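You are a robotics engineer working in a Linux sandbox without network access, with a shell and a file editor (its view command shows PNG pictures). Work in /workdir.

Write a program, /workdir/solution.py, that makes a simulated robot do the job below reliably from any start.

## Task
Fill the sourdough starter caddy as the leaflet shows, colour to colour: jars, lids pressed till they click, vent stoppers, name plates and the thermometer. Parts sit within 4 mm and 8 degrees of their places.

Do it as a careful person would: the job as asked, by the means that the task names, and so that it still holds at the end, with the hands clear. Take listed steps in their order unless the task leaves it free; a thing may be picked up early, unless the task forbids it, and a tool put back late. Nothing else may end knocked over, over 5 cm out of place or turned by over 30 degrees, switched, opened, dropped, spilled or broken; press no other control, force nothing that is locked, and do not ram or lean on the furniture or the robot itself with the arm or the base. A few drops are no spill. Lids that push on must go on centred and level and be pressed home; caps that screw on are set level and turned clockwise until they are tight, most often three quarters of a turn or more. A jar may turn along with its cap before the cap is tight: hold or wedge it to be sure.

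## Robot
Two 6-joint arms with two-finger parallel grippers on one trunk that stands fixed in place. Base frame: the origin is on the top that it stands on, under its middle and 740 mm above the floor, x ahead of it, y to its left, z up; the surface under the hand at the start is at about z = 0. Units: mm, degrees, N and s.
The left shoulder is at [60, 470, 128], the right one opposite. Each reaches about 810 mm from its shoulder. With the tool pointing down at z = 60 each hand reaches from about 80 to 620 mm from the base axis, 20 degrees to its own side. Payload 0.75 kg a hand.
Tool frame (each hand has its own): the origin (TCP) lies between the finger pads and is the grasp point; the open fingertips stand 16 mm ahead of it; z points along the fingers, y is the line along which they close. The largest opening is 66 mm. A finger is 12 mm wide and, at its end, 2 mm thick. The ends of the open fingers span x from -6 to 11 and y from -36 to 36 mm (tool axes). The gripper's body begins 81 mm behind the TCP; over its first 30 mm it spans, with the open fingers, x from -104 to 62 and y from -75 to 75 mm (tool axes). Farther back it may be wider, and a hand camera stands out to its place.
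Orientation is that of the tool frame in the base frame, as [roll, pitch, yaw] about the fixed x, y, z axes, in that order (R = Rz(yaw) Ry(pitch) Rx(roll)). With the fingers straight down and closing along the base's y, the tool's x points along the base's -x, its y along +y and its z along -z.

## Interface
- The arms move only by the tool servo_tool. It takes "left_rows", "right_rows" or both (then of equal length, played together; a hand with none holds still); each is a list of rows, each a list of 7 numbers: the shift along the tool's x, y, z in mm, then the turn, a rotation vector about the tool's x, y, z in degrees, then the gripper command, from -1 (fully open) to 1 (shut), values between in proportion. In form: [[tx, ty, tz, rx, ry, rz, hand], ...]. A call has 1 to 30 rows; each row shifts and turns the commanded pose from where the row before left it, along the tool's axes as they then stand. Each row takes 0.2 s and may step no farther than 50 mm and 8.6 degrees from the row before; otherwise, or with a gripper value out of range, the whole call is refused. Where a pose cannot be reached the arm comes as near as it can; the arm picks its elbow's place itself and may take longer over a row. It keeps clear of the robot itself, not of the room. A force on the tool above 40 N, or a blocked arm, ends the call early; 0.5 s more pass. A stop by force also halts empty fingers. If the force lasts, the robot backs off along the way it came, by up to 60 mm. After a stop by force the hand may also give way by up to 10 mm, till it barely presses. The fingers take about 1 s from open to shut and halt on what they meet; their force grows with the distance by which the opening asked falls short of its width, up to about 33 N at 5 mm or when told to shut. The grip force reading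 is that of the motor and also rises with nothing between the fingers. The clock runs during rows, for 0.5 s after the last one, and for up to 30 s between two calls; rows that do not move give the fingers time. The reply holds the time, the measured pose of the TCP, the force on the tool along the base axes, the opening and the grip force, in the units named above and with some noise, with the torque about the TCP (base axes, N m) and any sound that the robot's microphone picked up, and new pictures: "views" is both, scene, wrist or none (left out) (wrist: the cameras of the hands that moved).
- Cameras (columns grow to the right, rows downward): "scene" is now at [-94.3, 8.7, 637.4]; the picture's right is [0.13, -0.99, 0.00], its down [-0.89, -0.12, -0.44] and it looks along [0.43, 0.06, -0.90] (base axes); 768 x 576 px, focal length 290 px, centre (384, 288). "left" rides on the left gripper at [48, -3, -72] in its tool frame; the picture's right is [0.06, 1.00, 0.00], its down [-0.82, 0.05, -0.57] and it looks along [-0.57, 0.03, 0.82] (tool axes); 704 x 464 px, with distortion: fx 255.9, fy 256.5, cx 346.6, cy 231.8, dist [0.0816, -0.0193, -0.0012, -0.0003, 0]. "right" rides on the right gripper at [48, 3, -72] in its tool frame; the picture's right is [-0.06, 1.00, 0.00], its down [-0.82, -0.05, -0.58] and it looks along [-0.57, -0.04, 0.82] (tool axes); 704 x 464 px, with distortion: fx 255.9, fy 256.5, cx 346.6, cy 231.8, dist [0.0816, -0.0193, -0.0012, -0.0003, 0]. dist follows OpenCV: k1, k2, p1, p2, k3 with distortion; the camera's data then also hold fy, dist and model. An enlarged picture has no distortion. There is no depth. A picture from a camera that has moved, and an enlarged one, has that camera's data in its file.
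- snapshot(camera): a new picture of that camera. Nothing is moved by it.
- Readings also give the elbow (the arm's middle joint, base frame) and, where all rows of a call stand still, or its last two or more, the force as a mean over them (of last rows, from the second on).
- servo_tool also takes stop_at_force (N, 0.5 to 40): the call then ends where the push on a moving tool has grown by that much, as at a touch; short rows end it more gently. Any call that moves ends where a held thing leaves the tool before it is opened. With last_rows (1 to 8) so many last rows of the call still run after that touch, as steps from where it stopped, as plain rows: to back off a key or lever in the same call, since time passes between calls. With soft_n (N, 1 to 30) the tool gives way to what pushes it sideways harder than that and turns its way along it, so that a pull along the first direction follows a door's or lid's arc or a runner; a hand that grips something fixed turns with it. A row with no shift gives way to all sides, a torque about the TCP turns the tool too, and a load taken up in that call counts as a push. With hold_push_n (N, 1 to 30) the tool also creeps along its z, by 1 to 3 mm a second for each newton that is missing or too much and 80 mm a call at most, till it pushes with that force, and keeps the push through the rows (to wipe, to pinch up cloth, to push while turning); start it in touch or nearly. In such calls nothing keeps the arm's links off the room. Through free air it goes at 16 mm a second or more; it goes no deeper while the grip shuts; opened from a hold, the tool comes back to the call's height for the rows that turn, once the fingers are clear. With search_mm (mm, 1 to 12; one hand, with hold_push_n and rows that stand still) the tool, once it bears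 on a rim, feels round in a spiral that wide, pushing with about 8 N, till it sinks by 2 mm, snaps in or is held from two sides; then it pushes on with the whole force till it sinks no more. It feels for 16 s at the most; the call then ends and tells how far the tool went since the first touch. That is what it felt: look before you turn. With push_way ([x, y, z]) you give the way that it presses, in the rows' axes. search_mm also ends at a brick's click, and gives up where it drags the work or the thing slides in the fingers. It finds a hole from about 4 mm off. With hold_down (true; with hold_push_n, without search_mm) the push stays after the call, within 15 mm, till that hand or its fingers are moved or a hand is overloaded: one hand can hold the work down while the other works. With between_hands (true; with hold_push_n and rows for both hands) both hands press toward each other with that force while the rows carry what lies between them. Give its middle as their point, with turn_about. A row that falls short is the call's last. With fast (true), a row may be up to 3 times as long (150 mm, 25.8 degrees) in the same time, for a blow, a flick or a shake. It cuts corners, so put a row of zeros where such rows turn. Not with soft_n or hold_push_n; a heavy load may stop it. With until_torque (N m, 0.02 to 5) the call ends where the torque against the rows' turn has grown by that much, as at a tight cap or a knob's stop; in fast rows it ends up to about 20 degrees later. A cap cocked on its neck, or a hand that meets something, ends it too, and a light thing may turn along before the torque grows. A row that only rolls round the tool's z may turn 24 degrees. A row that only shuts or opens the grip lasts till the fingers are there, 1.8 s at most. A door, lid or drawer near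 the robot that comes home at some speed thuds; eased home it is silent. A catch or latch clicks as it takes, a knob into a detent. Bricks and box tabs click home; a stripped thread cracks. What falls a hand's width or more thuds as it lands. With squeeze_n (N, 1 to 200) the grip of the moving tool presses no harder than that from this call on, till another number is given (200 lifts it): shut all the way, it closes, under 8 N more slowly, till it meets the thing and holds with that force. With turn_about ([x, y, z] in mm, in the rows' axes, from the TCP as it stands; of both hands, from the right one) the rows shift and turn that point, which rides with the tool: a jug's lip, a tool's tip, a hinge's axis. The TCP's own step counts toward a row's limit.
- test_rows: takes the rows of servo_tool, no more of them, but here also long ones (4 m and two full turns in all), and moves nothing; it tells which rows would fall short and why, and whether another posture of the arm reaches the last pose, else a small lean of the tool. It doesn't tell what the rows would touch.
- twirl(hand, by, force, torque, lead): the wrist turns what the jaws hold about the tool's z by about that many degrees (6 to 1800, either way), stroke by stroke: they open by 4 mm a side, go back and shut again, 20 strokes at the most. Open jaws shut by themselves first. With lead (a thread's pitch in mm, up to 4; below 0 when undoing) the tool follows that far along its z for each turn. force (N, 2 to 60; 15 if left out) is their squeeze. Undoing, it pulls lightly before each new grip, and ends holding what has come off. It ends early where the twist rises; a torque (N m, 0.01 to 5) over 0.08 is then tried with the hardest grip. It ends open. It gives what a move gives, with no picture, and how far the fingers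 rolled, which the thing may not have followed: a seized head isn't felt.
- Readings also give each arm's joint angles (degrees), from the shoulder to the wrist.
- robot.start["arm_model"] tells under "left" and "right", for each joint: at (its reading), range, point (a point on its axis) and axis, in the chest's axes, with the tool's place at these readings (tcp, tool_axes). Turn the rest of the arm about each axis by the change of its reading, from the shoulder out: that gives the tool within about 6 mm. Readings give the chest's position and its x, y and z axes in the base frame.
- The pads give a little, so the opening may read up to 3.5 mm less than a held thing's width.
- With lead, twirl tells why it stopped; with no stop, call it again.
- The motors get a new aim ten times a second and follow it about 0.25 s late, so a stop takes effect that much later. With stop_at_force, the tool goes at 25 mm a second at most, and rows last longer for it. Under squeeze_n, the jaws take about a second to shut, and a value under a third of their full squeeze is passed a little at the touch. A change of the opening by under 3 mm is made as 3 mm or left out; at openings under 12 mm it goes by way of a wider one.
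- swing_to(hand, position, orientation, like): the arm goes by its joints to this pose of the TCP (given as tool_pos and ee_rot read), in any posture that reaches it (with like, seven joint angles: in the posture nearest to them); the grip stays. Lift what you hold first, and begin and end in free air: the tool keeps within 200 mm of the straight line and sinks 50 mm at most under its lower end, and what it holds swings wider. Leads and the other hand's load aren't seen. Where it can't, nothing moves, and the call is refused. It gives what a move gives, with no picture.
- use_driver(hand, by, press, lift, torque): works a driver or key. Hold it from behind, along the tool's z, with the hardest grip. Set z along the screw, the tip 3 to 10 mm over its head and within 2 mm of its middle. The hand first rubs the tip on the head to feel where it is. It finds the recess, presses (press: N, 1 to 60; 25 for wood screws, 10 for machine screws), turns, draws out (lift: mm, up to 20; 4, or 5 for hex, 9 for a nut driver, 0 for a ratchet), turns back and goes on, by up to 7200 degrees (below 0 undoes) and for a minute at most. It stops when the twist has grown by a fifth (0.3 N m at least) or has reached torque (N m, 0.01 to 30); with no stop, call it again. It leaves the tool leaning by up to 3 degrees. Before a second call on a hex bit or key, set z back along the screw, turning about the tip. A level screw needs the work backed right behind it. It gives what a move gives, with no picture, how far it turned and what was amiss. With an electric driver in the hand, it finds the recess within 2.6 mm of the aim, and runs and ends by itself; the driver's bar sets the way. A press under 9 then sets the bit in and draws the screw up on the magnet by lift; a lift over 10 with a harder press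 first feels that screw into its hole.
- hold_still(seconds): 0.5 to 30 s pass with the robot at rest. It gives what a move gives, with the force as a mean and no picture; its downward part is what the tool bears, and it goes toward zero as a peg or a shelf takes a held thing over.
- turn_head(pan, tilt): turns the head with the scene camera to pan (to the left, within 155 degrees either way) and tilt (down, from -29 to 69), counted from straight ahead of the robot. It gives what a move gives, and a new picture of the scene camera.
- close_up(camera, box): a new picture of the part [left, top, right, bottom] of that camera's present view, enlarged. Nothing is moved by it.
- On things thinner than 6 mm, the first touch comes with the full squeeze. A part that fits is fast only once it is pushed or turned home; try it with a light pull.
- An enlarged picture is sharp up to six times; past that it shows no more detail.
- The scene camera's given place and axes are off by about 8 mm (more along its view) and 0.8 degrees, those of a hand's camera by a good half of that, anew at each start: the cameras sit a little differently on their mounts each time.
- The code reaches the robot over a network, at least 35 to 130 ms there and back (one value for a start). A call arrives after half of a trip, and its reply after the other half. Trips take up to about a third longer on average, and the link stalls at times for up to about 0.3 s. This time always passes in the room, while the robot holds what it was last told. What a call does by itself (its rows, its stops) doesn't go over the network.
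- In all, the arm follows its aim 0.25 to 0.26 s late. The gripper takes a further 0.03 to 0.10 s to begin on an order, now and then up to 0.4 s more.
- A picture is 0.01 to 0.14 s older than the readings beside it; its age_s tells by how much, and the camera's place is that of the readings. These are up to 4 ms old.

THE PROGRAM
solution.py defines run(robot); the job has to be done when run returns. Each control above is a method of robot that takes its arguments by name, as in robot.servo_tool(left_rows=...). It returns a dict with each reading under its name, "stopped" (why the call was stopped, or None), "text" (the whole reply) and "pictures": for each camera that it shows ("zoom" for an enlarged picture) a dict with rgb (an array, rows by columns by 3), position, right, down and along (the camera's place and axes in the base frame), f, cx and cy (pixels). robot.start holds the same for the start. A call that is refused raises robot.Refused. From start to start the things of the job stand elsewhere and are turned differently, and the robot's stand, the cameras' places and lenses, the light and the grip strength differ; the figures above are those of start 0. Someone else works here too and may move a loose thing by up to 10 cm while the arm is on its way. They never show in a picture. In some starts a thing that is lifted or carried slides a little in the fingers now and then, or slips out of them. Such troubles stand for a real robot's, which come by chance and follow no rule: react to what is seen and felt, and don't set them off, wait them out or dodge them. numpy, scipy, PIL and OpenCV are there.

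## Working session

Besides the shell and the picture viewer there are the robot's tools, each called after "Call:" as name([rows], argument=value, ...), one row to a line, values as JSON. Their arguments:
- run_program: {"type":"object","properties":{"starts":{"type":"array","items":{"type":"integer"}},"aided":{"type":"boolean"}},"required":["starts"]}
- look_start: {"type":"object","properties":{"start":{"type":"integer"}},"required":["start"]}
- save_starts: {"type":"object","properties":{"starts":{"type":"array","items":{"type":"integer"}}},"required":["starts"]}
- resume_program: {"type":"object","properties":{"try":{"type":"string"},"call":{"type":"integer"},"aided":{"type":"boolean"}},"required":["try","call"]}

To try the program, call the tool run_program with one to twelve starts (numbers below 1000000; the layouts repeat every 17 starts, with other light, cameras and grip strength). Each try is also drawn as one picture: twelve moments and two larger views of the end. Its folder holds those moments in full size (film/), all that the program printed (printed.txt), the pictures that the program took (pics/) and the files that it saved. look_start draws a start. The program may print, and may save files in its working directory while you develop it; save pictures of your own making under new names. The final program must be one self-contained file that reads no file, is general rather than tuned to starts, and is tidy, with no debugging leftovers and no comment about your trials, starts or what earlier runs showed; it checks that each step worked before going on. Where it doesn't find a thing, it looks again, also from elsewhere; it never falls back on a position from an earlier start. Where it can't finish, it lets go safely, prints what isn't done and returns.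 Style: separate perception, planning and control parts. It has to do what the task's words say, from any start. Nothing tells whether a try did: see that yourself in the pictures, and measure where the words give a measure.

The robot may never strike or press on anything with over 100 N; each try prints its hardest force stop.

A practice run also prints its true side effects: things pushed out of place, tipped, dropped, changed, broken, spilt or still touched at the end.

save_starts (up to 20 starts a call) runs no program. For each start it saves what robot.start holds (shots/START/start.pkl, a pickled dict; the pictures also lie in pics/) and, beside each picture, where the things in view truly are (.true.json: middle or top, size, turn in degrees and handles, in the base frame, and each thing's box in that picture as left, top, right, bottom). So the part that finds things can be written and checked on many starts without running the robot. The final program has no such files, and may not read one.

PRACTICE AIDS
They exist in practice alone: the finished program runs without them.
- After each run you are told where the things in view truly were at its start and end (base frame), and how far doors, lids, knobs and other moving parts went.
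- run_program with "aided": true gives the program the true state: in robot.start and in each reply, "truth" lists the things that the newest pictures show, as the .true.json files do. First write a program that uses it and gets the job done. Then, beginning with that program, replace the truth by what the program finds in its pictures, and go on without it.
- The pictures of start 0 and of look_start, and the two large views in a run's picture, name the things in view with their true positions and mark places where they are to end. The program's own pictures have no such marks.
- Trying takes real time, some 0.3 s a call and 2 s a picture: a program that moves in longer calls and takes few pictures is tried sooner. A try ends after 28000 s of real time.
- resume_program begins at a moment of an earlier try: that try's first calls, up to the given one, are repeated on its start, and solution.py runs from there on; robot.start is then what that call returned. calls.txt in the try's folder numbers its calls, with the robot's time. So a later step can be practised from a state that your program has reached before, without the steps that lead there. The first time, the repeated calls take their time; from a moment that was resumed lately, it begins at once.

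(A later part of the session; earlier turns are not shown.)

```bash
cd /workdir; head -30 runs/029_start192/log.txt | cut -c1-260; ls runs/029_start192/ runs/029_start192/o | head -60; ls runs/029_start192/pics | head -30
```

```text
14 t4 leaflet {'red': 95, 'yellow': 73, 'green': 50, 'blue': 28}
14 t4   mouth [-18, -19] 0.47 0.50
14 t4 red [('lid', 1.05, [560.0, -278.0]), ('jar', 0.83, [379.0, 546.0]), ('jar', 0.51, [537.0, -268.0]), ('pla', 0.4, [559.0, -278.0]), ('pla', 0.48, [373.0, 538.0])]
14 t4   mouth [4, -11] 0.53 0.50
14 t4   mouth [5, -13] 0.54 0.49
14 t4 yellow [('jar', 0.83, [587.0, 464.0]), ('lid', 1.03, [366.0, -121.0]), ('lid', 1.03, [366.0, -121.0]), ('pla', 0.56, [590.0, 465.0]), ('lid', 0.51, [597.0, 472.0])]
14 t4   mouth [-16, -17] 0.48 0.51
14 t4 green [('lid', 1.05, [462.0, 2.0]), ('jar', 0.89, [463.0, 236.0]), ('lid', 0.53, [469.0, 238.0]), ('jar', 0.51, [424.0, 0.0]), ('pla', 0.5, [453.0, 230.0])]
14 t4   mouth [-7, -23] 0.53 0.47
14 t4 blue [('lid', 1.01, [482.0, 123.0]), ('jar', 0.93, [377.0, 384.0]), ('jar', 0.53, [442.0, 113.0]), ('pla', 0.4, [485.0, 125.0]), ('lid', 0.47, [385.0, 390.0])]
14 t4 None [('the', 0.72, [452.0, 307.0]), ('the', 0.63, [471.0, 303.0]), ('the', 0.59, [412.0, 303.0])]
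14 t4 None [('sto', 1.06, [524.0, -202.0]), ('sto', 0.96, [544.0, -30.0]), ('sto', 0.6, [785.0, 587.0]), ('sto', 0.59, [779.0, 725.0]), ('sto', 0.55, [350.0, 250.0]), ('sto', 0.54, [784.0, 611.0])]
14 t4 bench jr(379,546,49/1) jy(587,464,50/2) jg(463,236,45/2) jb(377,384,49/1) lr(560,-278,19/1) ly(366,-121,19/1) lg(462,2,10/3) lb(482,123,11/4) pr? py? pg? pb? s(524,-202,23/0) s(544,-30,13/0) s? s? t(452,307,20/82)
20 t24 fingers 0.90 [-1.2 -2.7  6.3  0.4  0.3 -0. ]
20 t24 gains [0.73, 0.71, 0.7] 695
22 t27 cal [-33.  39.  47.  -0.  93.  -1.] 0.22 82.00 [ 20.3  -2.8 -18.8   1.5   4.4   1.5]
24 t32 cal [-29.  41.  46. -17. 103. -60.] 0.37 20.00 [ -8.1   0.5 -43.5   6.    7.8   2.3]
26 t36 cal [-23.  42.  45. -30.  93. -92.] 0.19 38.00 [-31.9  40.6 -19.7   9.5   8.4   6.9]
28 t42 cal [-44.  40.  49.  13.  77. -43.] 0.29 82.00 [-9.9 11.5 -7.  -1.8  3.7  3.8]
30 t46 cal [-33.  43.  46.  -0. 119.  -1.] 0.17 2.00 [-26.2  37.3 -54.9   6.    8.7   8.9]
32 t52 cal [-41.  40.  48.  30.  91.  92.] 0.17 37.00 [-24.3  49.8  -3.6   7.6   6.    4.5]
34 t57 cal [-34.  40.  46.  13. 101.  60.] 0.11 23.00 [-27.7  44.9 -36.6   8.2   9.4   2.5]
34 t57 errors [0. 0. 0. 0. 0. 0. 0. 0. 0. 0. 0. 0. 0. 0.] []
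46 t64 survey caddy 0.15 70.00 [-0.1 -2.1  0.   0.  -0.   0.7]
46 t64 survey jr 0.60/91 jy 0.63/96 jg 0.81/123 jb 0.80/122 lr 0.99/110 ly 0.95/106 lg 0.99/110 lb 0.95/106 s 0.99/71 s 0.93/66 t 0.68/104
46 t64 red []
46 t64 yellow []
46 t64 green []
46 t64 blue []
46 t64 None [('sto', 0.62, [786.0, 587.0]), ('sto', 0.59, [349.0, 252.0]), ('sto', 0.58, [350.0, 315.0]), ('sto', 0.55, [341.0, 127.0])]
runs/029_start192/:
calls.txt
film
film.png
log.pkl
log.txt
o
pics
printed.txt
solution.py

runs/029_start192/o:
0181_near.jpg
0181_near.pkl
0197_near.jpg
0197_near.pkl
0199_second.jpg
0199_second.pkl
0205_held.jpg
0205_held.pkl
0208_held.jpg
0208_held.pkl
0209_caddy.jpg
0209_caddy.pkl
0211_held.jpg
0211_held.pkl
0212_caddy.jpg
0212_caddy.pkl
0224_held.jpg
0224_held.pkl
0227_done.jpg
0227_done.pkl
0230_near.jpg
0230_near.pkl
0232_second.jpg
0232_second.pkl
0238_held.jpg
0238_held.pkl
0240_held.jpg
0240_held.pkl
0241_caddy.jpg
0241_caddy.pkl
0243_held.jpg
0243_held.pkl
0244_caddy.jpg
0244_caddy.pkl
0257_held.jpg
0257_held.pkl
0260_done.jpg
0260_done.pkl
0263_near.jpg
0263_near.pkl
0265_second.jpg
0265_second.pkl
0274_held.jpg
0274_held.pkl
0276_held.jpg
0276_held.pkl
0277_caddy.jpg
0277_caddy.pkl
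000_left.json
000_left.png
000_right.json
000_right.png
000_scene.json
000_scene.png
001_left.json
001_left.png
002_right.json
002_right.png
005_scene.json
005_scene.png
006_zoom.json
006_zoom.png
007_zoom.json
007_zoom.png
008_zoom.json
008_zoom.png
009_zoom.json
009_zoom.png
010_zoom.json
010_zoom.png
011_zoom.json
011_zoom.png
012_zoom.json
012_zoom.png
013_zoom.json
013_zoom.png
014_zoom.json
014_zoom.png
```

```bash
cd /workdir; cat src/30_find.py
```

```text
# ======================================================================================
# Perception: finding things
# ======================================================================================

def find_camera_mount(views, nominal):
    """The camera's pose in the tool frame, from views that are posed in the tool frame."""
    offsets = grid(range(-12, 13), range(-11, 12), range(-16, 17, 2))
    score = 0
    for view in views:
        edges, = finger_outline(view, np.eye(4))
        dark = cv2.GaussianBlur(likeness(view.rgb, "dark"), (0, 0), 2)
        pixels = view.project(edges.points[::2] + offsets[:, None])
        inside, outside = (sample(dark, pixels + way * edges.normals[::2], np.nan) for way in (3, -3))
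        score = score + np.nansum(inside - outside, 1)
    fit = fit_pose(views, finger_outline, shift(offsets[score.argmax()]), [6] * 3 + [0.3] * 3, (6, 4, 2, 2))
    dbg('fingers', fit.support, difference(fit.pose, np.eye(4)))  #dbg
    return inverse(fit.pose) @ nominal if fit.support > 0.5 else None


def steel_on_wood(view, scale):
    """Bright lines next to wood, for a picture with about so many pixels to the mm."""
    steel = likeness(view.rgb, "steel")
    ridges = cv2.GaussianBlur(steel, (0, 0), 2 * scale) - cv2.GaussianBlur(steel, (0, 0), 6 * scale)
    wood = cv2.GaussianBlur(likeness(view.rgb, "wood"), (0, 0), 6 * scale)
    return np.clip(ridges, -0.5, 0.5) * np.minimum(3 * wood, 1) * (view.cover() > 5e3)


def find_caddy_roughly_known(view, caddy, pivot):
    """The caddy in a view whose own pose may be off by a centimetre or two, and some degrees about the pivot."""
    evidence = steel_on_wood(view, view.focal / length(caddy[:3, 3] - view.pose[:3, 3]))
    points = placed(caddy, np.concatenate(steel_curves())[::3, 0])
    angles = np.arange(-8.75, 9, 1.25)
    swings = shift(pivot) @ frame(turn(grid(angles, angles, angles))) @ shift(-pivot)
    fits = []
    for offset in sorted(grid((-16, 0, 16), (-16, 0, 16), (-8, 0, 8)), key=length):
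        score = sample(evidence, view.project(placed(swings, points + offset))).sum(1)
        fits += [fit_pose([view], caddy_outline, swing @ shift(offset) @ caddy, [30] * 3 + [5] * 3, (9, 6, 4, 3, 2))
                 for swing in swings[np.argsort(-score)[:2]]]
        if len(fits) >= 6 and any(fit.support > 0.8 for fit in fits):
            break
    return max(fits, key=lambda fit: fit.count)


def from_above(view, height, step=4):
    """Evenly spaced spots on a level square round the robot's work, and their colours."""
    steps = np.arange(-840, 841, step, dtype=np.float32)
    spots = np.stack(np.broadcast_arrays(300 + steps, steps[:, None], np.float32(height)), -1)
    return spots, sample(view.rgb, view.project(spots))


def find_table(view):
    """The table's top, as far as it shows."""
    spots, rgb = from_above(view, 0)
    seen = cv2.morphologyEx(np.uint8(likeness(rgb, "table") > 0.95), cv2.MORPH_OPEN, np.ones((9, 9)))
    xs, ys = spots[0, seen.sum(0) > 100, 0], spots[seen.sum(1) > 60, 0, 1]
    return box(np.ptp(xs) / 2, np.ptp(ys) / 2, -30, 0, (xs[0] + xs[-1]) / 2, (ys[0] + ys[-1]) / 2)


def best_rectangles(spots, evidence, shape, count):
    """Scores and poses, up to half a turn, with which a box's footprint covers most evidence."""
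    middle, step = (len(spots) // 2,) * 2, spots[0, 1, 0] - spots[0, 0, 0]
    for _ in range(count):
        places = []
        for yaw in range(-90, 90, 3):
            turning = cv2.getRotationMatrix2D(middle, yaw, 1)
            turned = cv2.warpAffine(evidence, turning, evidence.shape)
            _, score, _, pixel = cv2.minMaxLoc(cv2.blur(turned, (int(2 * shape.a / step), int(2 * shape.b / step))))
            column, row = (cv2.invertAffineTransform(turning) @ (*pixel, 1)).round().clip(0, len(spots) - 1)
            places.append((score, frame(about(Z, yaw), spots[int(row), int(column)] * [1, 1, 0])))
        score, pose = max(places, key=lambda place: place[0])
        evidence = evidence * (shape.at(pose).distance(spots) > 10)
        yield score, pose


def find_slabs(view, table, slab, cue, count):
    """Scores and rough poses of so many flat boxes of one material."""
    spots, rgb = from_above(view, slab.high)
    return best_rectangles(spots, likeness(rgb, cue) * (table.distance(spots) < slab.high + 1), slab, count)


def fit_slab(view, outline, poses, spread, solids=()):
    view = view.around(poses[0][:3, 3], 260)
    sight = unit(poses[0][:3, 3] - view.pose[:3, 3])
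    offsets = grid(range(-20, 21, 4), range(-20, 21, 4), np.linspace(-1, 1, 7) * spread[2]) @ [X, Y, sight]
    poses = seek(view, outline, poses, offsets, 3, solids)
    fits = [fit_pose([view], outline, pose, spread, (14, 10, 6, 4, 3, 2, 2), solids) for pose in poses]
    return max(fits, key=lambda fit: fit.count)


def find_caddy(view, table):
    (_, pose), = find_slabs(view, table, BOARD, "wood", 1)
    return fit_slab(view, caddy_outline, [pose, pose @ frame(about(Z, 180))], [30, 30, 0.1, 0.01, 0.01, 10])


def find_mats(view, table):
    """The parts boards, the left one first."""
    fits = [fit_slab(view, mat_outline, [pose], [40, 40, 40, 3, 3, 10])
            for _, pose in find_slabs(view, table, MAT, "mat", 2)]
    return sorted(fits, key=lambda fit: -fit.pose[1, 3])


def levelling(view, fits):
    """The change of the camera's pose that puts flat things, fitted freely, on the table."""
    eye = view.pose[:3, 3]

    def change(values):
        return shift(eye + values[0] * Z) @ frame(turn([*values[1:], 0])) @ shift(-eye)

    def residuals(values):
        misses = [np.linalg.solve(np.linalg.cholesky(fit.covariance[2:5, 2:5]),
                                  difference(change(values) @ fit.pose, levelled(fit.pose))[2:5]) for fit in fits]
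        return np.r_[np.concatenate(misses) / 2, values / [12, 1, 1]]

    return change(least_squares(residuals, np.zeros(3), loss="soft_l1").x)


def levelled(pose):
    return frame(about(Z, heading(pose[:3, 0])), pose[:3, 3] * [1, 1, 0])


def find_leaflet(view, table):
    middle = table.pose[:3, 3] + 0.6 * table.a * X
    poses = [frame(about(Z, yaw) @ about(Y, LEAFLET_LEAN), middle) for yaw in range(-24, 25, 4)]
    poses = seek(view.shrunk(3), leaflet_outline, poses, grid(range(-160, 161, 10), range(-400, 401, 12), [0]), 2)
    fits = [fit_pose([view], leaflet_outline, pose, [20, 20, 0.1, 0.1, 0.1, 5], (12, 8, 4, 3)) for pose in poses[:2]]
    return max(fits, key=lambda fit: fit.count)


def read_colour_order(view, leaflet):
    """The colours of the lids from left to right in the leaflet's last panel, the view from above."""
    spots = grid([0], np.arange(-LEAFLET.b, -LEAFLET.b / 2 + 2), np.arange(20, 0.35 * LEAFLET.high))
    rgb = sample(view.rgb, view.project(placed(leaflet, spots))).reshape(len(set(spots[:, 1])), -1, 3)
    lids = {}
    for colour in COLOURS:
        _, strength, _, (_, across) = cv2.minMaxLoc(cv2.blur(likeness(rgb, colour), (13, 13)))
        if strength > 0.15:
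            lids[colour] = across
    dbg('leaflet', lids)  #dbg
    if len(lids) == len(COLOURS) and np.ptp(np.diff(sorted(lids.values()))) < 9:
        return sorted(lids, key=lids.get, reverse=True)
    return None


@functools.cache
def surface(kind):
    """Points on a part's surface."""
    points = []
    for solid in SHAPES[kind]:
        corners = solid.corners(12)
        foot, top = corners[corners[:, 2] == solid.low], corners[corners[:, 2] == solid.high]
        points.extend(np.linspace(foot, top, int((solid.high - solid.low) / 15) + 2))
    return np.concatenate(points)


def hovering(bench, kind, pose):
    """How far a part's lowest point is over what lies under it."""
    points = placed(pose, surface(kind))
    return (points[:, 2] - bench.floor(points + 0.1 * (pose[:3, 3] - points))).min()


def brought_to_rest(view, bench, kind, pose):
    """Slides a pose along the line of sight till the part rests on what lies under it."""
    sight = view.pose[:3, 3] - pose[:3, 3]
    poses = [shift(rise * sight / sight[2]) @ pose for rise in sorted(range(-12, 19), key=abs)]
    return min(poses, key=lambda pose: max(abs(hovering(bench, kind, pose)), 0.6))


def is_level(pose):
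    """Whether a part stands on an end or lies on its side."""
    return abs((angle_between(pose[:3, 2], Z) + 45) % 90 - 45) < 4


def can_rest(bench, part, pose):
    """Whether a part is level, or else has an edge or a thing to lean on."""
    points = placed(pose, surface(part.kind))
    return (is_level(pose) or part.kind == "stopper" or np.ptp(bench.floor(points)) > 0
            or gaps(bench.others(part) + bench.fittings(), points).min() < 4)


def standing_out(view, colour, scale):
    """A map of the pixels that have a colour; for none, of those that are whiter than the ground."""
    if colour:
        return likeness(view.rgb, colour)
    blue = view.rgb[..., 2]
    ground = cv2.medianBlur(blue, 2 * int(32 * scale) + 1)
    return likeness(view.rgb, "grey") * ramp(blue / (ground + np.float32(1)), 0.95, 1.2)


def likely_spots(view, bench, colour, count):
    """Places on the table, the likeliest first, that have a colour and hold no known part."""
    view = view.shrunk(2)
    scale = view.scale(view.at_height(view.centre, 0))
    known = bench.others() + ROBOT_BASE + ([] if colour else [LEAFLET.at(bench.leaflet)])
    evidence = standing_out(view, colour, scale) * (view.cover(known) > 5e3)
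    evidence = cv2.GaussianBlur(evidence, (0, 0), 6 * scale)
    rows, columns = np.nonzero((evidence >= cv2.dilate(evidence, np.ones((11, 11)))) & (evidence > 0.08))
    spots = view.at_height(np.c_[columns, rows][np.argsort(-evidence[rows, columns])], 20)
    behind, aside, _ = placed(inverse(bench.leaflet), spots).T
    on_leaflet = (behind > 15) & (np.abs(aside) < LEAFLET.b + 0.4 * behind)
    chosen = []
    for spot in spots[(bench.table.distance(spots) < 21) & ~on_leaflet]:
        if len(chosen) < count and all(length(spot - other) > 22 for other in chosen):
            chosen.append(spot)
    return chosen


def perches(view, bench, kind):
    """Spots in view on the jars or lids that this kind of part goes on."""
    spots = [placed(home, 14 * spoke) for home in bench.homes(kind) for spoke in spokes(4) if kind in BENEATH]
    return [spot for spot in spots if view.shows(spot, 10)]


def resting_poses(view, bench, part, spot):
    """The ways in which a part may lie so that its most telling side is seen at a spot."""
    for rotation in RESTING[part.kind]:
        landmark = rotation @ part_outline(part)(view, frame(rotation, spot))[0].points.mean(0)
        rise = landmark[2] - (surface(part.kind) @ rotation[2]).min()
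        low, high = (bench.floor(view.at_height(view.project(spot), rise + level) - landmark * (part.kind == "jar"))
                     for level in (MAT.high / 2, LID_TOP))
        floor = high if high == LID_TOP else min(low, BOARD.high)
        yield frame(rotation, view.at_height(view.project(spot), floor + rise) - landmark)


def mark_of(fit):
    """How much to believe in a part's fit; upright is the likeliest."""
    return fit.support * min(1, fit.count / 25) + 0.06 * fit.pose[2, 2]


def solidity(view, part, pose):
    """How much of a stopper's cap has its colour; the outlines of the other parts tell enough."""
    if part.kind != "stopper":
        return 1
    cap = placed(pose, np.r_[3 * spokes(8), 6 * spokes(16)] + 12 * Z)
    return likeness(sample(view.rgb, view.project(cap)), "grey").mean()


def leftover(view, part, pose):
    """Of what has a part's colour in and closely round its outline, the share that lies outside."""
    if not part.colour:
        return 0
    zones, pixels = np.zeros(view.rgb.shape[:2], np.uint8), view.project(placed(pose, surface(part.kind)))
    for zone, rim in ((1, 9), (2, 1.5)):
        paint(zones, pixels, zone, int(rim * view.scale(pose[:3, 3])))
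    alike = likeness(view.rgb, part.colour)
    return alike[zones == 1].sum() / (alike[zones > 0].sum() + 0.03 * (zones == 2).sum() + 1)


def is_convincing(fit, kind):
    return mark_of(fit) > (0.78 if kind == "stopper" else 0.55)


def mouth_evidence(view, pose, solids):
    """Is above zero if the view shows a jar's glass mouth where a pose has it, and below if it shows none."""
    spans = np.maximum(np.array([1.5, 1, 0.6, 0.4]) * view.scale(pose[:3, 3]), 2)
    fit = fit_pose([view], mouth_outline, pose, [1, 1, 1, 1.5, 1.5, 1.5], spans, solids)
    return fit.count - 0.55 * fit.in_sight


def fit_loose_part(view, bench, part, spot, guesses=()):
    """The best of a part's resting poses near a spot, and of some guesses."""
    view = view.around(spot, 35 if part.kind == "stopper" else 85)
    others, spans = bench.others(part) + bench.fittings()[-1:], np.array([5, 4, 3, 2, 2]) * max(1, view.scale(spot) / 2)
    steps = np.arange(-10, 11, 2) if part.kind == "stopper" else np.arange(-20, 21, 2.5)
    offsets, blur = grid(steps, steps, [0]), 1.6 * view.scale(spot)
    for home in bench.homes(part.kind):
        if length(view.project(home[:3, 3]) - view.project(spot)) < 40 * view.scale(spot):
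            pose, = seek(view, part_outline(part, sunk=True), [home], offsets / 3, blur, others)
            fit = fit_pose([view], part_outline(part, sunk=True), pose, [3, 3, 0.3, 0.3, 0.3, 0.5], spans, others)
            if fit.support > 0.65 and solidity(view, part, fit.pose) > 0.7:
                return replace(fit, pose=frame(fit.pose[:3, :3], [*fit.pose[:2, 3], home[2, 3]]))
    poses = seek(view, part_outline(part), resting_poses(view, bench, part, spot), offsets, blur, others)
    best_by_tilt = {round(pose[2, 2], 2): pose for pose in reversed(poses)}
    starts = [(pose, 1 if is_level(pose) else 8) for pose in best_by_tilt.values()]
    starts += [(pose, 8) for pose in poses[:2] + seek(view, part_outline(part), guesses, offsets, blur, others)]

    def fitted(pose, lean):
        lean = min(lean, 1.5) if part.kind == "stopper" or (part.kind == "plate" and pose[2, 2] > 0.9) else lean
        return fit_pose([view], part_outline(part), pose, [10, 10, 3, lean, lean, 8], spans, others)

    def merit(fit):
        as_guessed = sum(fit.pose[:3, 2] @ guess[:3, 2] for guess in guesses)
        return (mark_of(fit) - 0.6 * leftover(view, part, fit.pose)
                + 0.3 * can_rest(bench, part, fit.pose) + 0.08 * as_guessed)

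    fit = max(itertools.starmap(fitted, starts), key=merit)
    if part.kind == "jar" and abs(fit.pose[2, 2]) < 0.8:
        other = fitted(fit.pose @ JAR_REVERSED, 8)
        dbg('  mouth', [round(mouth_evidence(view, pose, others)) for pose in (fit.pose, other.pose)], fit.support, other.support)  #dbg
        fit = replace(max(fit, other, key=lambda way: mouth_evidence(view, way.pose, others)),
                      support=max(fit.support, other.support))
    return replace(fit, pose=brought_to_rest(view, bench, part.kind, fit.pose),
                   support=fit.support * ramp(solidity(view, part, fit.pose), -0.5, 0.25))


def read_plate(view, part, pose):
    """Turns the pose of a lying plate face up, with the lettering in its upper half."""
    if part.kind != "plate" or pose[2, 2] > 0.9:
        return pose
    pose = pose @ frame(about(Z, 180 * (pose[2, 1] > 0)))
    upper, lower = (sample(view.rgb, view.project(placed(pose, grid(range(-18, 19), [-2.5], way * np.arange(3, 9)))))
                    for way in (1, -1))
    dbg('  lettering', upper.std(0), lower.std(0))  #dbg
    return pose @ frame(about(Y, 180 * (lower.std(0).sum() > upper.std(0).sum())))


def laid_thermometer(bench, dial, bearing):
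    """How the thermometer rests with its dial over a spot and its stem along a bearing."""
    reaches, height = np.arange(10, 112, 4), bench.floor(dial) + DIAL.a
    floors = bench.floor(dial + reaches[:, None] * about(Z, bearing)[:, 0])
    rise = np.degrees(np.arctan2(floors + STEM.a - height, reaches).max())
    return frame(about(Z, bearing) @ about(Y, -90 - rise), [*dial[:2], height]) @ shift(-DIAL_MIDDLE)


def fit_thermometer(view, bench, part, dial, bearing):
    """Finds a lying thermometer's stem near a guess, then tries the dial all along that line."""
    poses = [laid_thermometer(bench, dial, bearing + swing) for swing in np.arange(-15, 16, 1.5)]
    view, outline, others = view.around(poses[10][:3, 3], 100), part_outline(part), bench.others(part)
    scale, axes = view.scale(dial), about(Z, bearing)

    def best_fit(starts):
        spans = np.array([5, 4, 3, 2, 2]) * max(0.8, scale / 2)
        fits = [fit_pose([view], outline, start, [10, 10, 1.5, 2, 2, 8], spans, others) for start in starts]
        return max(fits, key=mark_of)

    offsets = grid(range(-21, 22, 3), range(-14, 15), [0]) @ axes.T
    fit = best_fit(seek(view, outline, poses, offsets, max(1.7, 0.8 * scale), others)[:10])
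    fit = best_fit(shift(np.arange(-18, 19, 3)[:, None] * axes[:, 0]) @ fit.pose)
    return replace(fit, pose=brought_to_rest(view, bench, part.kind, fit.pose))


def is_within_work(bench, points, margin):
    """Whether points lie, by a margin, over the table and within reach."""
    reach = np.min([length((points - shoulder)[..., :2]) for shoulder in SHOULDER.values()], 0)
    return (replace(bench.table, low=-500, high=500).distance(points) < -margin) & (reach < 775 - margin)


def thermometer_fits(view, bench, part):
    """Fits the thermometer, either way round, to the clearest thin lines not accounted for."""
    spots, rgb = from_above(view, 10, 2)
    thin = ramp(cv2.absdiff(rgb, cv2.medianBlur(rgb, 9)).max(-1).astype(np.float32), 6, 22)
    known = bench.others() + bench.fittings() + bench.mat_rims() + ROBOT_BASE
    known += [replace(LEAFLET, a=12, b=LEAFLET.b + 8, low=-8).at(bench.leaflet), BOARD.at(bench.caddy)]
    thin *= (sample(view.cover(known), view.project(spots)) > 5e3) & is_within_work(bench, spots, 15)
    for strength, stem in best_rectangles(spots, thin, box(45, 2, 0, 10), 4):
        if strength > 0.2:
            for dial in placed(stem, [(55, 0, 10), (-55, 0, 10)]):
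                fit = fit_thermometer(view, bench, part, dial, heading(stem[:3, 3] - dial))
                yield replace(fit, support=fit.support * min(1, 0.5 + strength))


def suspicion(bench, fit, kind):
    """Is raised by a fit at the table's edge, and by each time that a part was sought there in vain."""
    middle = fit.pose[:3, 3]
    in_vain = sum(sought == kind and length(spot - middle) < 25 for sought, spot in bench.mirages)
    return 0.3 * (in_vain + (not is_within_work(bench, middle, 50)))


def is_vacant(bench, kind, pose):
    """Whether a part could have a pose without being inside a known one."""
    core = placed(pose, surface(kind) * 0.7)
    return all((solid.distance(core) < 0).mean() < 0.15 for solid in bench.others())


def find_parts(view, bench):
    """Gives a pose to each part that has none and that the view shows."""
    for colour, kinds in [(colour, STEPS) for colour in COLOURS] + [(None, ["thermometer"]), (None, ["stopper"])]:
        wanted = [part for part in bench.parts if part.pose is None and part.colour == colour and part.kind in kinds]
        if not wanted:
            continue
        if kinds == ["thermometer"]:
            finds = [(fit, "thermometer") for fit in thermometer_fits(view, bench, wanted[0])]
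        else:
            spots = likely_spots(view, bench, colour, len(wanted) + (2 if colour else 10))
            finds = [(fit_loose_part(view, bench, part, spot), kind)
                     for kind, part in {part.kind: part for part in wanted}.items()
                     for spot in spots + perches(view, bench, kind)]
        finds.sort(key=lambda find: suspicion(bench, *find) - mark_of(find[0]))
        dbg(colour, [(k[:3], round(float(mark_of(f)), 2), f.pose[:2, 3].round().tolist()) for f, k in finds[:len(wanted) + 2]])  #dbg
        for fit, kind in finds:
            takers = [part for part in wanted if part.kind == kind and part.pose is None]
            if takers and is_convincing(fit, kind) and is_vacant(bench, kind, fit.pose):
                takers[0].pose = read_plate(view, takers[0], fit.pose)


def close_spans(scale):
    """Search widths in pixels for a thing that is known to within a few mm."""
    return np.maximum(np.array([2.5, 1.5, 1, 0.6, 0.4]) * scale, 2)


def refit(views, outline, pose, spread, solids=(), axes=np.eye(3)):
    """Fits an outline that is known to within twice its spread (mm and degrees along the axes)."""
    scale = views[-1].scale(pose[:3, 3])
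    offsets = grid(*(1.5 * np.arange(-int(1.4 * doubt), int(1.4 * doubt) + 1) for doubt in spread[:3])) @ axes.T
    start, = seek(views[-1], outline, [pose], offsets[np.argsort(length(offsets))], min(1.2 * scale, 4), solids)
    return fit_pose(views, outline, start, spread, close_spans(scale), solids, axes, pose)


def steadied(view, part, pose, expected):
    """Keeps a stopper at its expected distance if it is seen end on, where its chamfer misleads."""
    sight = unit(view.pose[:3, 3] - pose[:3, 3])
    doubt = (part.kind == "stopper") * ramp(angle_between(sight, pose[:3, 2]), 24, 16)
    return shift(doubt * sight * (sight @ (expected - pose)[:3, 3])) @ pose


def refit_part(views, bench, part, pose, spread):
    """Fits a part near a pose, allowing for a holder or seat that hides its lower end."""
    sunk = part.place is not None or any(length((home - pose)[:3, 3]) < 15 for home in bench.homes(part.kind))
    fit = refit(views, part_outline(part, sunk), pose, spread, bench.others(part))
    return replace(fit, pose=steadied(views[-1], part, fit.pose, pose))


def find_part_nearby(view, bench, part):
    """How a part lies that is close to where it was thought to be; None if it is not there."""
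    if part.kind == "thermometer":
        fit = fit_thermometer(view, bench, part, placed(part.pose, DIAL_MIDDLE), heading(-part.pose[:3, 2]))
    else:
        spot = placed(part.pose, part_outline(part)(view, part.pose)[0].points.mean(0))
        fit = fit_loose_part(view, bench, part, spot, [part.pose])
    pose = read_plate(view, part, aligned(part.kind, fit.pose, part.pose))
    dbg('  nearby', mark_of(fit), difference(pose, part.pose))  #dbg
    return pose if mark_of(fit) > 0.6 else None


def trace_stem(view, pose, hinge):
    """Pivots a held thermometer about its dial till its stem ends where the view's upright line does."""
    smooth = cv2.GaussianBlur(view.rgb.astype(np.float32), (0, 0), 1.2)
    down, across = (np.abs(slope).max(-1) for slope in np.gradient(smooth, axis=(0, 1)))
    upright, level = (slope / (slope + 1.5)
                      for slope in ((across - down - 0.4).clip(0), (down - 0.3 * across - 1).clip(0)))
    cover, dial = view.cover([replace(DIAL, a=18, b=18).at(pose)]), placed(pose, DIAL.high * Z)
    for step in (1, 0.125):
        outward = np.cross(pose[:3, 2], hinge)
        swings = step * grid(range(-40, 41), np.arange(-7, 8) * 0.2)
        turns = turn(swings @ [hinge, outward])
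        poses = shift(dial) @ frame(turns) @ shift(-dial) @ pose
        points = placed(poses, np.linspace(STEM.low, STEM.high, 80)[:, None] * Z)
        ends = placed(poses, STEM_TIP.low * Z) + STEM_TIP.a * turns @ outward
        left, middle, right = (view.project(points + way * STEM.a * hinge) for way in (-1, 0, 1))
        evidence = (sample(upright, left) + sample(upright, right)) / 2 - 1.5 * sample(level, middle)
        in_sight = view.shows(points, 3) & (sample(cover, middle) > view.depth(points))
        seen = length(np.gradient(middle, axis=1)) * in_sight
        score = (seen * (evidence - 0.25)).sum(1) + 3 * sample(level, view.project(ends))
        best = (score - np.where(view.shows(ends, 3), 0.05, 2) * length(swings)).argmax()
        pose = poses[best]
    return Fit(pose, seen[best] @ (evidence[best] > 0.25) / max(seen[best].sum(), 20), seen[best].sum())


def fit_slid(view, kind, outline, tool, pose):
    """Fits a held part that may have pivoted between the pads and slid down, a jar as far as its mouth."""
    scale, axes = view.scale(tool[:3, 3]), tool[:3, :3]
    pads, level = placed(tool, FINGERTIP / 2), unit(np.cross(axes[:, 1], Z))
    expected = pose if kind == "plate" else None        # seen edge on, a plate fits in many ways

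    def pivoted(angles):
        return shift(pads) @ frame(about(axes[:, 1], angles)) @ shift(-pads) @ pose

    def merit(fit):
        return fit.count / (fit.in_sight + 20) + 0.04 * (fit is fits[0]) + 0.04 * close_to(fit.pose, pose, 6, 20)

    slides = grid(np.arange(-9, 10, 1.5), np.arange(-9, 43 if kind == "jar" else 13, 1.5))
    offsets = slides @ [level, np.cross(axes[:, 1], level)]
    starts = [*pivoted([0, -16, 16]), *seek(view, outline, pivoted(range(-64, 65, 8)), offsets, 0.8 * scale)[:7]]
    fits = [fit_pose([view], outline, start, [3, 0.3, 3, 0.7, 8, 0.7], close_spans(scale), (), axes, expected)
            for start in starts]
    return max(fits, key=merit)


def fit_in_hand(view, tool, part, held, sunk=False):
    """The pose of a held part in the tool frame."""
    outline, axes = part_outline(part, sunk, held=True), tool[:3, :3]
    if part.kind != "stopper":      # the fingers hide nothing that is between them, but they shade a stopper's sides
        view = replace(view, blinds=[])
    if part.kind == "thermometer":
        pose = tool @ held if sunk else trace_stem(view, tool @ held, axes[:, 1]).pose
        fit = refit([view], outline, pose, [4, 0.3, 4, 0.7, 1, 0.7], axes=axes)
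        fit = fit if sunk else trace_stem(view, fit.pose, axes[:, 1])
    else:
        fit = fit_slid(view, part.kind, outline, tool, tool @ held)
    return replace(fit, pose=aligned(part.kind, inverse(tool) @ steadied(view, part, fit.pose, tool @ held), held))
```

View /workdir/runs/029_start192/pics/005_scene.png

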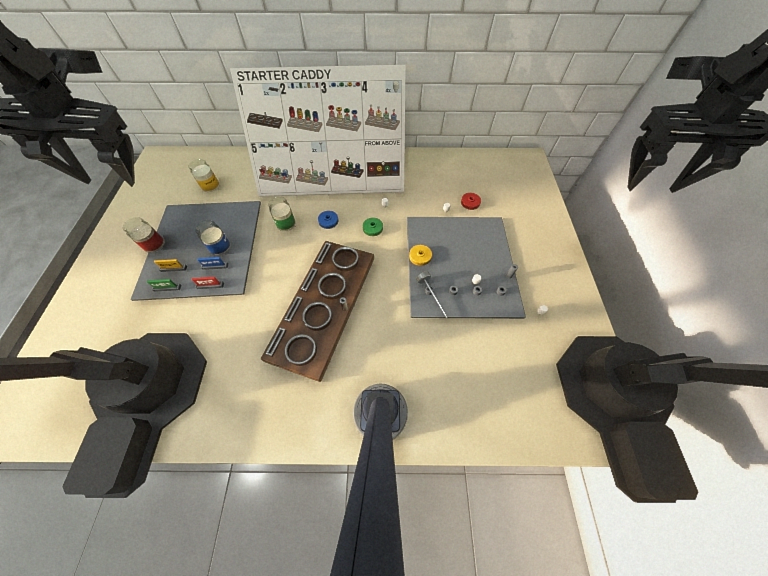

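```bash
cd /workdir; cat dev/hooks.py; cat dev/s2.py | head -60; ls dev; cat src/12_robot.py
```

```text
# ---------------------------------------------------------------- development hooks
import sys, os, time, pickle, json, glob
np.set_printoptions(precision=1, suppress=True, linewidth=200)
_LOG=[None]; _CLOCK=[0,0]
def dbg(*a):
    s=' '.join('%.2f'%x if isinstance(x,(float,np.floating)) else str(x) for x in a)
    if _LOG[0]: _LOG[0].write('%d t%.0f %s\n'%(_CLOCK[1],_CLOCK[0],s))
    elif os.environ.get('V'): print(s)
class Spy:
    def __init__(s,robot):
        s._r=robot; s.start=robot.start; s.Refused=robot.Refused; _LOG[0]=open('log.txt','w',buffering=1); s._f=open('log.pkl','wb'); s._put('start',{},robot.start); s.truth=robot.start.get('truth'); _SPY[0]=s; s.seen={}
    def _put(s,name,kw,r):
        q=dict(r); q['pictures']={c:{k:v for k,v in p.items() if k!='rgb'} for c,p in r.get('pictures',{}).items()}
        pickle.dump((name,kw,q),s._f); s._f.flush()
    def __getattr__(s,name):
        def f(**kw):
            r=getattr(s._r,name)(**kw); _CLOCK[1]+=1; _CLOCK[0]=r.get('clock',_CLOCK[0]); s._put(name,kw,r)
            if r.get('truth'): s.truth=r['truth']; s.seen=dict(enumerate(s.truth))
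            return r
        return f
def loadlog(run):
    f=open(run+'/log.pkl','rb'); o=[]
    while True:
        try: o.append(pickle.load(f))
        except Exception: return o
def loadpic(f):
    j=json.load(open(f[:-4]+'.json')); im=cv2.imread(f)[...,::-1].copy()
    if 'dist' in j:
        K=np.array([[j['f'],0,j['cx']-.5],[0,j['fy'],j['cy']-.5],[0,0,1]]); K2=K.copy(); K2[0,0]=K2[1,1]=j['f']=j['f']*1.1
        im=cv2.undistort(im,K,np.array(j['dist'],float),None,K2)
    j['rgb']=im; return j
def overlay(view,pose,outline,im=None,col=(255,0,255),k=1):
    if im is None: im=cv2.resize(np.ascontiguousarray(np.clip(view.rgb,0,255).astype(np.uint8)[...,::-1]),None,fx=k,fy=k)
    for e in outline(view,pose):
        for u in view.project(placed(pose,e.points)):
            cv2.circle(im,tuple(int(x) for x in np.clip(((u+.5)*k-.5)*4,-9999,9999).round()),3,col,-1,cv2.LINE_8,2)
    return im

_SPY=[None]; _W=[None]
def kind_colour(nm):
    kind=[k for k in ('lid','stopper','plate','thermometer','jar','caddy') if k in nm]; col=dict(rye='red',wheat='yellow',spelt='green',barley='blue').get(nm.split()[0],nm.split()[0])
    return (kind[0] if kind else nm),(col if col in COLOURS else None)
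def anchor(bench):
    t=[t for t in (_SPY[0].start.get('truth') or []) if 'caddy' in t['name']] if _SPY[0] else []
    if t: _W[0]=frame(about(Z,t[0]['yaw']),np.r_[t[0]['centre'][:2],0])@inverse(bench.caddy); dbg('anchor',difference(_W[0]@bench.caddy,bench.caddy))
def true_error(part,pose):
    if _W[0] is None: return ''
    p=placed(_W[0],pose[:3,3]); c=[t for t in _SPY[0].seen.values() if kind_colour(t['name'])==(part.kind,part.colour)]
    if not c: return 'T?'
    t=min(c,key=lambda t:length(p-t['centre'])); return 'T%s tilt %.0f/%.0f'%(p-t['centre'],angle_between(pose[:3,2],Z),t['tilt'])
def report(bench):
    dbg('bench',' '.join('%s%s%s'%(p.kind[0],(p.colour or '')[:1],'=%d'%p.place if p.place is not None else '?' if p.pose is None else '(%.0f,%.0f,%.0f/%.0f)'%(*p.pose[:3,3],angle_between(p.pose[:3,2],Z))) for p in bench.parts))
def show(tag,view,what,pose):
    if not _LOG[0]: return
    os.makedirs('o',exist_ok=True); n='o/%04d_%s'%(_CLOCK[1],tag)
    cv2.imwrite(n+'.jpg',overlay(view,pose,part_outline(what,held=tag=='held') if isinstance(what,Part) else what))
    f=sys._getframe(1).f_locals.get('self'); pickle.dump((replace(view,rgb=cv2.imencode('.png',view.rgb,[cv2.IMWRITE_PNG_COMPRESSION,1])[1]).__dict__,(what.kind,what.colour,what.place) if isinstance(what,Part) else None,pose,bench_state(f.bench),getattr(f,'held',None),f.model.tool(view.joints) if view.joints is not None else None),open(n+'.pkl','wb'))
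def bench_state(b): return dict(table=b.table.__dict__,caddy=b.caddy,leaflet=b.leaflet,mats=b.mats,colour_order=b.colour_order,parts=[dict(p.__dict__) for p in b.parts])
def bench_from(d):
    b=Bench(); b.__dict__.update(d); b.table=Solid(**d['table']); b.parts=[Part(**p) for p in d['parts']]; return b
def loadshow(f):
    v,w,pose,b,held,tool=pickle.load(open(f,'rb')); v=View(**v); v.rgb=cv2.imdecode(v.rgb,1); b=bench_from(b)
    c=[p for p in b.parts if w and (p.kind,p.colour)==w[:2]]
    return v,(min(c,key=lambda p:0 if p.pose is None else length((p.pose-pose)[:3,3])) if c else None),pose,b,held,tool

def held_outline(p,sunk=False): return part_outline(p,sunk,held=True)
def start_no():
    import re; m=re.search(r'start(\d+)',os.getcwd()); return int(m[1]) if m else 0
def variant(): return start_no()%2
def skip(part): return start_no()>=900000 and part.kind!='thermometer'

_DONE=set()
def practise(job,part,place):
    """Practice only: gently lays a part down in an awkward pose and forgets where it is."""
    n=start_no(); kinds={80:['plate'],81:['lid'],82:['stopper'],83:['jar','thermometer']}.get(n//10000,[])
    if part.kind not in kinds or part in _DONE or part.pose is None: return False
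    _DONE.add(part); b=job.bench; kind=part.kind; rng=np.random.default_rng(n+len(_DONE)); k=len(_DONE); M={s:h.model for s,h in job.hands.items()}
    def go():
        for _ in range(12):
            for _ in range(3000):
                a,z=part.pose[:3,3],b.seat(kind,place)[:3,3]; s=a+(z-a)*rng.random()+rng.normal(0,35,3); s[2]=0
                tilt={'plate':rng.choice([90,-90]),'lid':[180,90,180,0][k%4],'stopper':90,'jar':90,'thermometer':82}[kind]; R=about(Z,rng.random()*360)@about(X,tilt)
                if kind=='stopper' and k==2: s=z+17*R[:,0]-4*R[:,2]
                P=frame(R,s); P[2,3]-=hovering(b,kind,P); pts=placed(P,surface(kind)); pl=Planner(b,M,part); g=gaps(pl.things,pts).min(); fl=b.floor(pts)
                if kind=='stopper' and k==2: break
                if g>3 and (fl.max()==24)==(kind=='stopper' and k==3) and np.ptp(fl)==(10 if kind=='plate' and k==2 else 0): break
            P[2,3]+=7.5*(kind=='plate'); m=pl.next_move(P)
            if m: break
        else: return
        dbg('PRACTISE',part,P[:3,3],P[:3,2],P[:3,1])
        for _ in range(5):
            m=Planner(b,M,part).next_move(P); h=job.hands[m.side]; job.park(but=h); t=h.approach(part,m.take)
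            if t is None: continue
            h.take(part,t,m.opening); p=h.bring(m.target)
            if b.is_on_caddy(p) and p is not P: h.insert(p); h.let_go(p)
            else: h.set_down(p)
            if p is P: break
    if not succeeds(go,'practising'): succeeds(job.recover,'backing off',3)
    part.pose=None; job.attempts[part]=1; dbg('PRACTISED'); return True
from data import *
def survey(v):
    b=Bench(); ms=find_mats(v,find_table(v)); L=levelling(v,ms); v.pose=L@v.pose; b.table=find_table(v); b.caddy=levelled(find_caddy(v,b.table).pose); b.mats=[levelled(L@m.pose) for m in ms]; b.leaflet=find_leaflet(v,b.table).pose
    b.colour_order=read_colour_order(v,b.leaflet); find_parts(v,b); return b
def tile(v,p,pose=None,r=55):
    w=v.around((p.pose if pose is None else pose)[:3,3],r); k=200/max(w.rgb.shape[:2])
    im=overlay(w,p.pose,part_outline(p),k=k) if p.pose is not None else cv2.resize(bgr(w.rgb),None,fx=k,fy=k)
    return im
if __name__=='__main__':
  ims=[]; B={}
  for n in map(int,sys.argv[1:]) if sys.argv[1:] else range(17):
    v=mosaic(n); t0=time.time(); b=B[n]=survey(v)
    T=truth(n); tc=T[0]; W=frame(about(Z,tc['yaw']),np.r_[tc['centre'][:2],0])@inverse(b.caddy); o=[]; E=[]
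    for t in T[1:]:
        nm=t['name']; kind=[k for k in ('lid','stopper','plate','thermometer','jar') if k in nm][0]; col=dict(rye='red',wheat='yellow',spelt='green',barley='blue').get(nm.split()[0],nm.split()[0]); col=col if col in COLOURS else None
        c=[p for p in b.parts if p.kind==kind and p.colour==col]; p=min(c,key=lambda p:1e4 if p.pose is None else length(placed(W,p.pose[:3,3])-t['centre']))
        if p.pose is None: e=np.full(3,99); dt=0
        else: e=placed(W,p.pose[:3,3])-t['centre']; dt=angle_between(p.pose[:3,2],Z)-t['tilt']
        E.append(length(e))
        if length(e)>9 or abs(dt)>7:
            o.append('%s %s %.0f%+.0f;'%(p,e.round(),t['tilt'],dt)); im=tile(v,p,inverse(W)@shift(t['centre'])); cv2.putText(im,str(n),(3,14),0,.5,(0,0,0),2); ims.append(im)
    print(n,'%.1fs'%(time.time()-t0),b.colour_order==list(COLOURS),'med %.1f'%np.median(E),[str(p) for p in b.parts if p.pose is None],*o)
  if ims: mont('../v/a.png',9,1,ims[:45])
  if len(B)==17: pickle.dump(B,open('benches.pkl','wb'))
__pycache__
_e.py
_t.py
a1.py
a2.py
a3.py
a4.py
a5.py
a6.py
benches.pkl
c1.py
c2.py
cal.pkl
cams0.pkl
cams1.pkl
data.py
dims.py
e1.py
ed.py
end.py
f1.py
f2.py
f3.py
f4.py
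f5.py
fitcaddy0.py
g1.py
h1.py
h2.py
hooks.py
j1.py
j2.py
j3.py
j4.py
j5.py
jd.py
k1.py
k2.py
l1.py
l2.py
l3.py
l4.py
l5.py
l6.py
lg.sh
lying.pkl
n2.py
n3.py
near.pkl
none.py
o.txt
p1.py
p2.py
p3.py
plot.py
poses.pkl
pp.sh
s1.py
s2.py
sl.py
sol.py
st1.py
stiff.pkl
t1.py
t2.py
t20.py
t3.py
t4.py
tlib.py
tr.py
v1.py
x_hand.py
x_self.py
xfit.py
xlib.py
xvis.py
# ======================================================================================
# Models: the robot
# ======================================================================================

SHOULDER = {"left": np.array([60, 470, 128.0]), "right": np.array([60, -470, 128.0])}
JOINT_SIGNS = {"left": np.array([-1, 1, 1, -1, 1, -1]), "right": np.ones(6)}
UPPER_ARM, UPPER_ARM_BEND, FOREARM, HAND_LENGTH = 305.85, 11.227, 300.0, 199.7
FULL_OPENING = 66.0
FINGERTIP = np.array([3.5, 0, 16.0])        # midway between the fingers' ends, tool frame
MAST = drum(32, 0, 500).at(frame(about(Y, -14)))
ROBOT_BASE = [drum(52, 0, 30), MAST] + [drum(radius, 0, height, x, y) for x, y, _ in SHOULDER.values()
                                        for radius, height in ((120, 22), (75, 85), (50, 160))]
# The arms may refuse to go in there.
KEEP_OUT = [replace(MAST, a=46, b=46), drum(60, 0, 100)]
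KEEP_OUT += [drum(radius, 0, height, x, y) for x, y, _ in SHOULDER.values()
             for radius, height in ((115, 92), (65, 160))]


def forward(side, joints):
    """Tool pose, wrist and elbow for waist, shoulder, elbow, forearm, pitch and roll angles."""
    q = np.moveaxis(np.asarray(joints, float), -1, 0)
    waist = about(Z, q[0])
    elbow = SHOULDER[side] + UPPER_ARM * (waist @ about(Y, q[1] + UPPER_ARM_BEND))[..., 2]
    forearm = waist @ about(Y, q[1] + q[2])
    wrist = elbow + FOREARM * forearm[..., 2]
    hand = forearm @ about(Z, q[3]) @ about(Y, q[4]) @ about(Z, q[5])
    return frame(hand, wrist + HAND_LENGTH * hand[..., 2]), wrist, elbow


def backward(side, pose):
    """Joint angles for tool poses; the elbow comes out straight where they are too far."""
    reach = pose[..., :3, 3] - HAND_LENGTH * pose[..., :3, 2] - SHOULDER[side]
    cosine = (length(reach) ** 2 - UPPER_ARM ** 2 - FOREARM ** 2) / (2 * UPPER_ARM * FOREARM)
    bend = np.arccos(np.clip(cosine, -1, 1))
    lean = (np.arctan2(length(reach[..., :2]), reach[..., 2])
            - np.arctan2(FOREARM * np.sin(bend), UPPER_ARM + FOREARM * np.cos(bend)))
    forearm = about(Z, heading(reach)) @ about(Y, np.degrees(lean + bend))
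    hand = np.swapaxes(forearm, -1, -2) @ pose[..., :3, :3]
    return np.stack([heading(reach),
                     np.degrees(lean) - UPPER_ARM_BEND,
                     np.degrees(bend) + UPPER_ARM_BEND,
                     heading(hand[..., 2]),
                     angle_between(hand[..., 2], Z),
                     np.degrees(np.arctan2(hand[..., 2, 1], -hand[..., 2, 0]))], -1)


def jacobian(side, joints, point=(0, 0, 0)):
    """How far a point of the tool moves for a degree at each joint."""
    spots = placed(forward(side, joints + np.r_[np.zeros((1, 6)), 1e-3 * np.eye(6)])[0], point)
    return (spots[1:] - spots[0]).T / 1e-3


class ArmModel:
    """Where the tool and its camera truly are for the joint angles that the motors read."""

    SPREAD = np.array([1.5, 1, 1, 2, 2.5, 10, 10, 2, 2, 2, 2, 1, 1, 5])

    def __init__(self, side, camera):
        self.side = side
        self.nominal_camera = camera        # in the tool frame, as the robot reports it
        self.camera = camera
        self.errors = np.zeros(14)          # five joint offsets, base shift, tool shift and turn

    def tool(self, joints, errors=None):
        offsets, base, tool = self._split(self.errors if errors is None else errors)
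        return base @ forward(self.side, joints + offsets)[0] @ tool

    def joints(self, pose):
        offsets, base, tool = self._split(self.errors)
        return backward(self.side, inverse(base) @ pose @ inverse(tool)) - offsets

    def slopes(self, joints, point):
        offsets, _, tool = self._split(self.errors)
        return jacobian(self.side, joints + offsets, placed(tool, point))

    def calibrate(self, sightings, landmark):
        """Fits the errors to (joints, landmark in the tool frame, its covariance) triples."""
        joints, seen, covariances = map(np.array, zip(*sightings))
        floor = np.diag([0.3] * 3 + [0.1] * 3) ** 2
        weights = np.linalg.inv(np.linalg.cholesky(covariances + floor))

        def residuals(errors):
            misses = [weight @ difference(pose, landmark)
                      for weight, pose in zip(weights, self.tool(joints, errors) @ seen)]
            return np.r_[np.concatenate(misses), errors / self.SPREAD]

        self.errors = least_squares(residuals, self.errors, loss="soft_l1", f_scale=2).x
        return length((self.tool(joints) @ seen)[:, :3, 3] - landmark[:3, 3])

    @staticmethod
    def _split(errors):
        return np.r_[errors[:5], 0], shift(errors[5:8]), frame(turn(errors[11:]), errors[8:11])


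def on_fingers(points, opening):
    """Points given as (x, outward from the inner face, z) on both fingers, in the tool frame."""
    points = np.asarray(points, float) + opening / 2 * Y
    return [points, points * [1, -1, 1]]


def finger_hulls(opening):
    """Corners of convex pieces that cover the fingers as the hand's camera sees them."""
    wedge = [(-1.2, 0, 16), (8.7, 0, 16), (-1.2, 2, 16), (8.7, 2, 16), (24.5, 0, -44),
             (20, 26.2, -40), (-31, 8, -64), (-17, 0, -64), (-17, 38, -64), (25, 37, -62)]
    root = [(x, out, z) for out in (0, 34)
            for x, z in ((25, -45), (31, -52), (32.5, -58), (29, -62), (10, -62))]
    return on_fingers(wedge, opening) + on_fingers(root, opening)


def hand_balls(opening):
    """Balls (x, y, z, radius) in the tool frame that cover the hand, the fingers' ends first."""
    balls = []
    for back in (0, 7, 15, 24, 35, 48, 62, 78):
        thickness, xs = 2 + 0.43 * back, np.linspace(-1 - 0.36 * back, 9 + 0.26 * back, 3)
        balls += [(x, way * (opening / 2 + out), 16 - back, back / 20)
                  for x in xs for out in (0, thickness) for way in (1, -1)]
    balls += [(x, y, -76, 5) for x in (-14, 14) for y in (-71, -52, -33, 33, 52, 71)]
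    balls += [(0, y, -89, 22) for y in (-58, -30, 30, 58)] + [(x, 0, -105, 24) for x in (-14, 14)]
    return np.array(balls + [(52, 0, -88, 28), (-85, 0, -106, 29), (-50, 0, -125, 26), (0, 0, -140, 42)])
```

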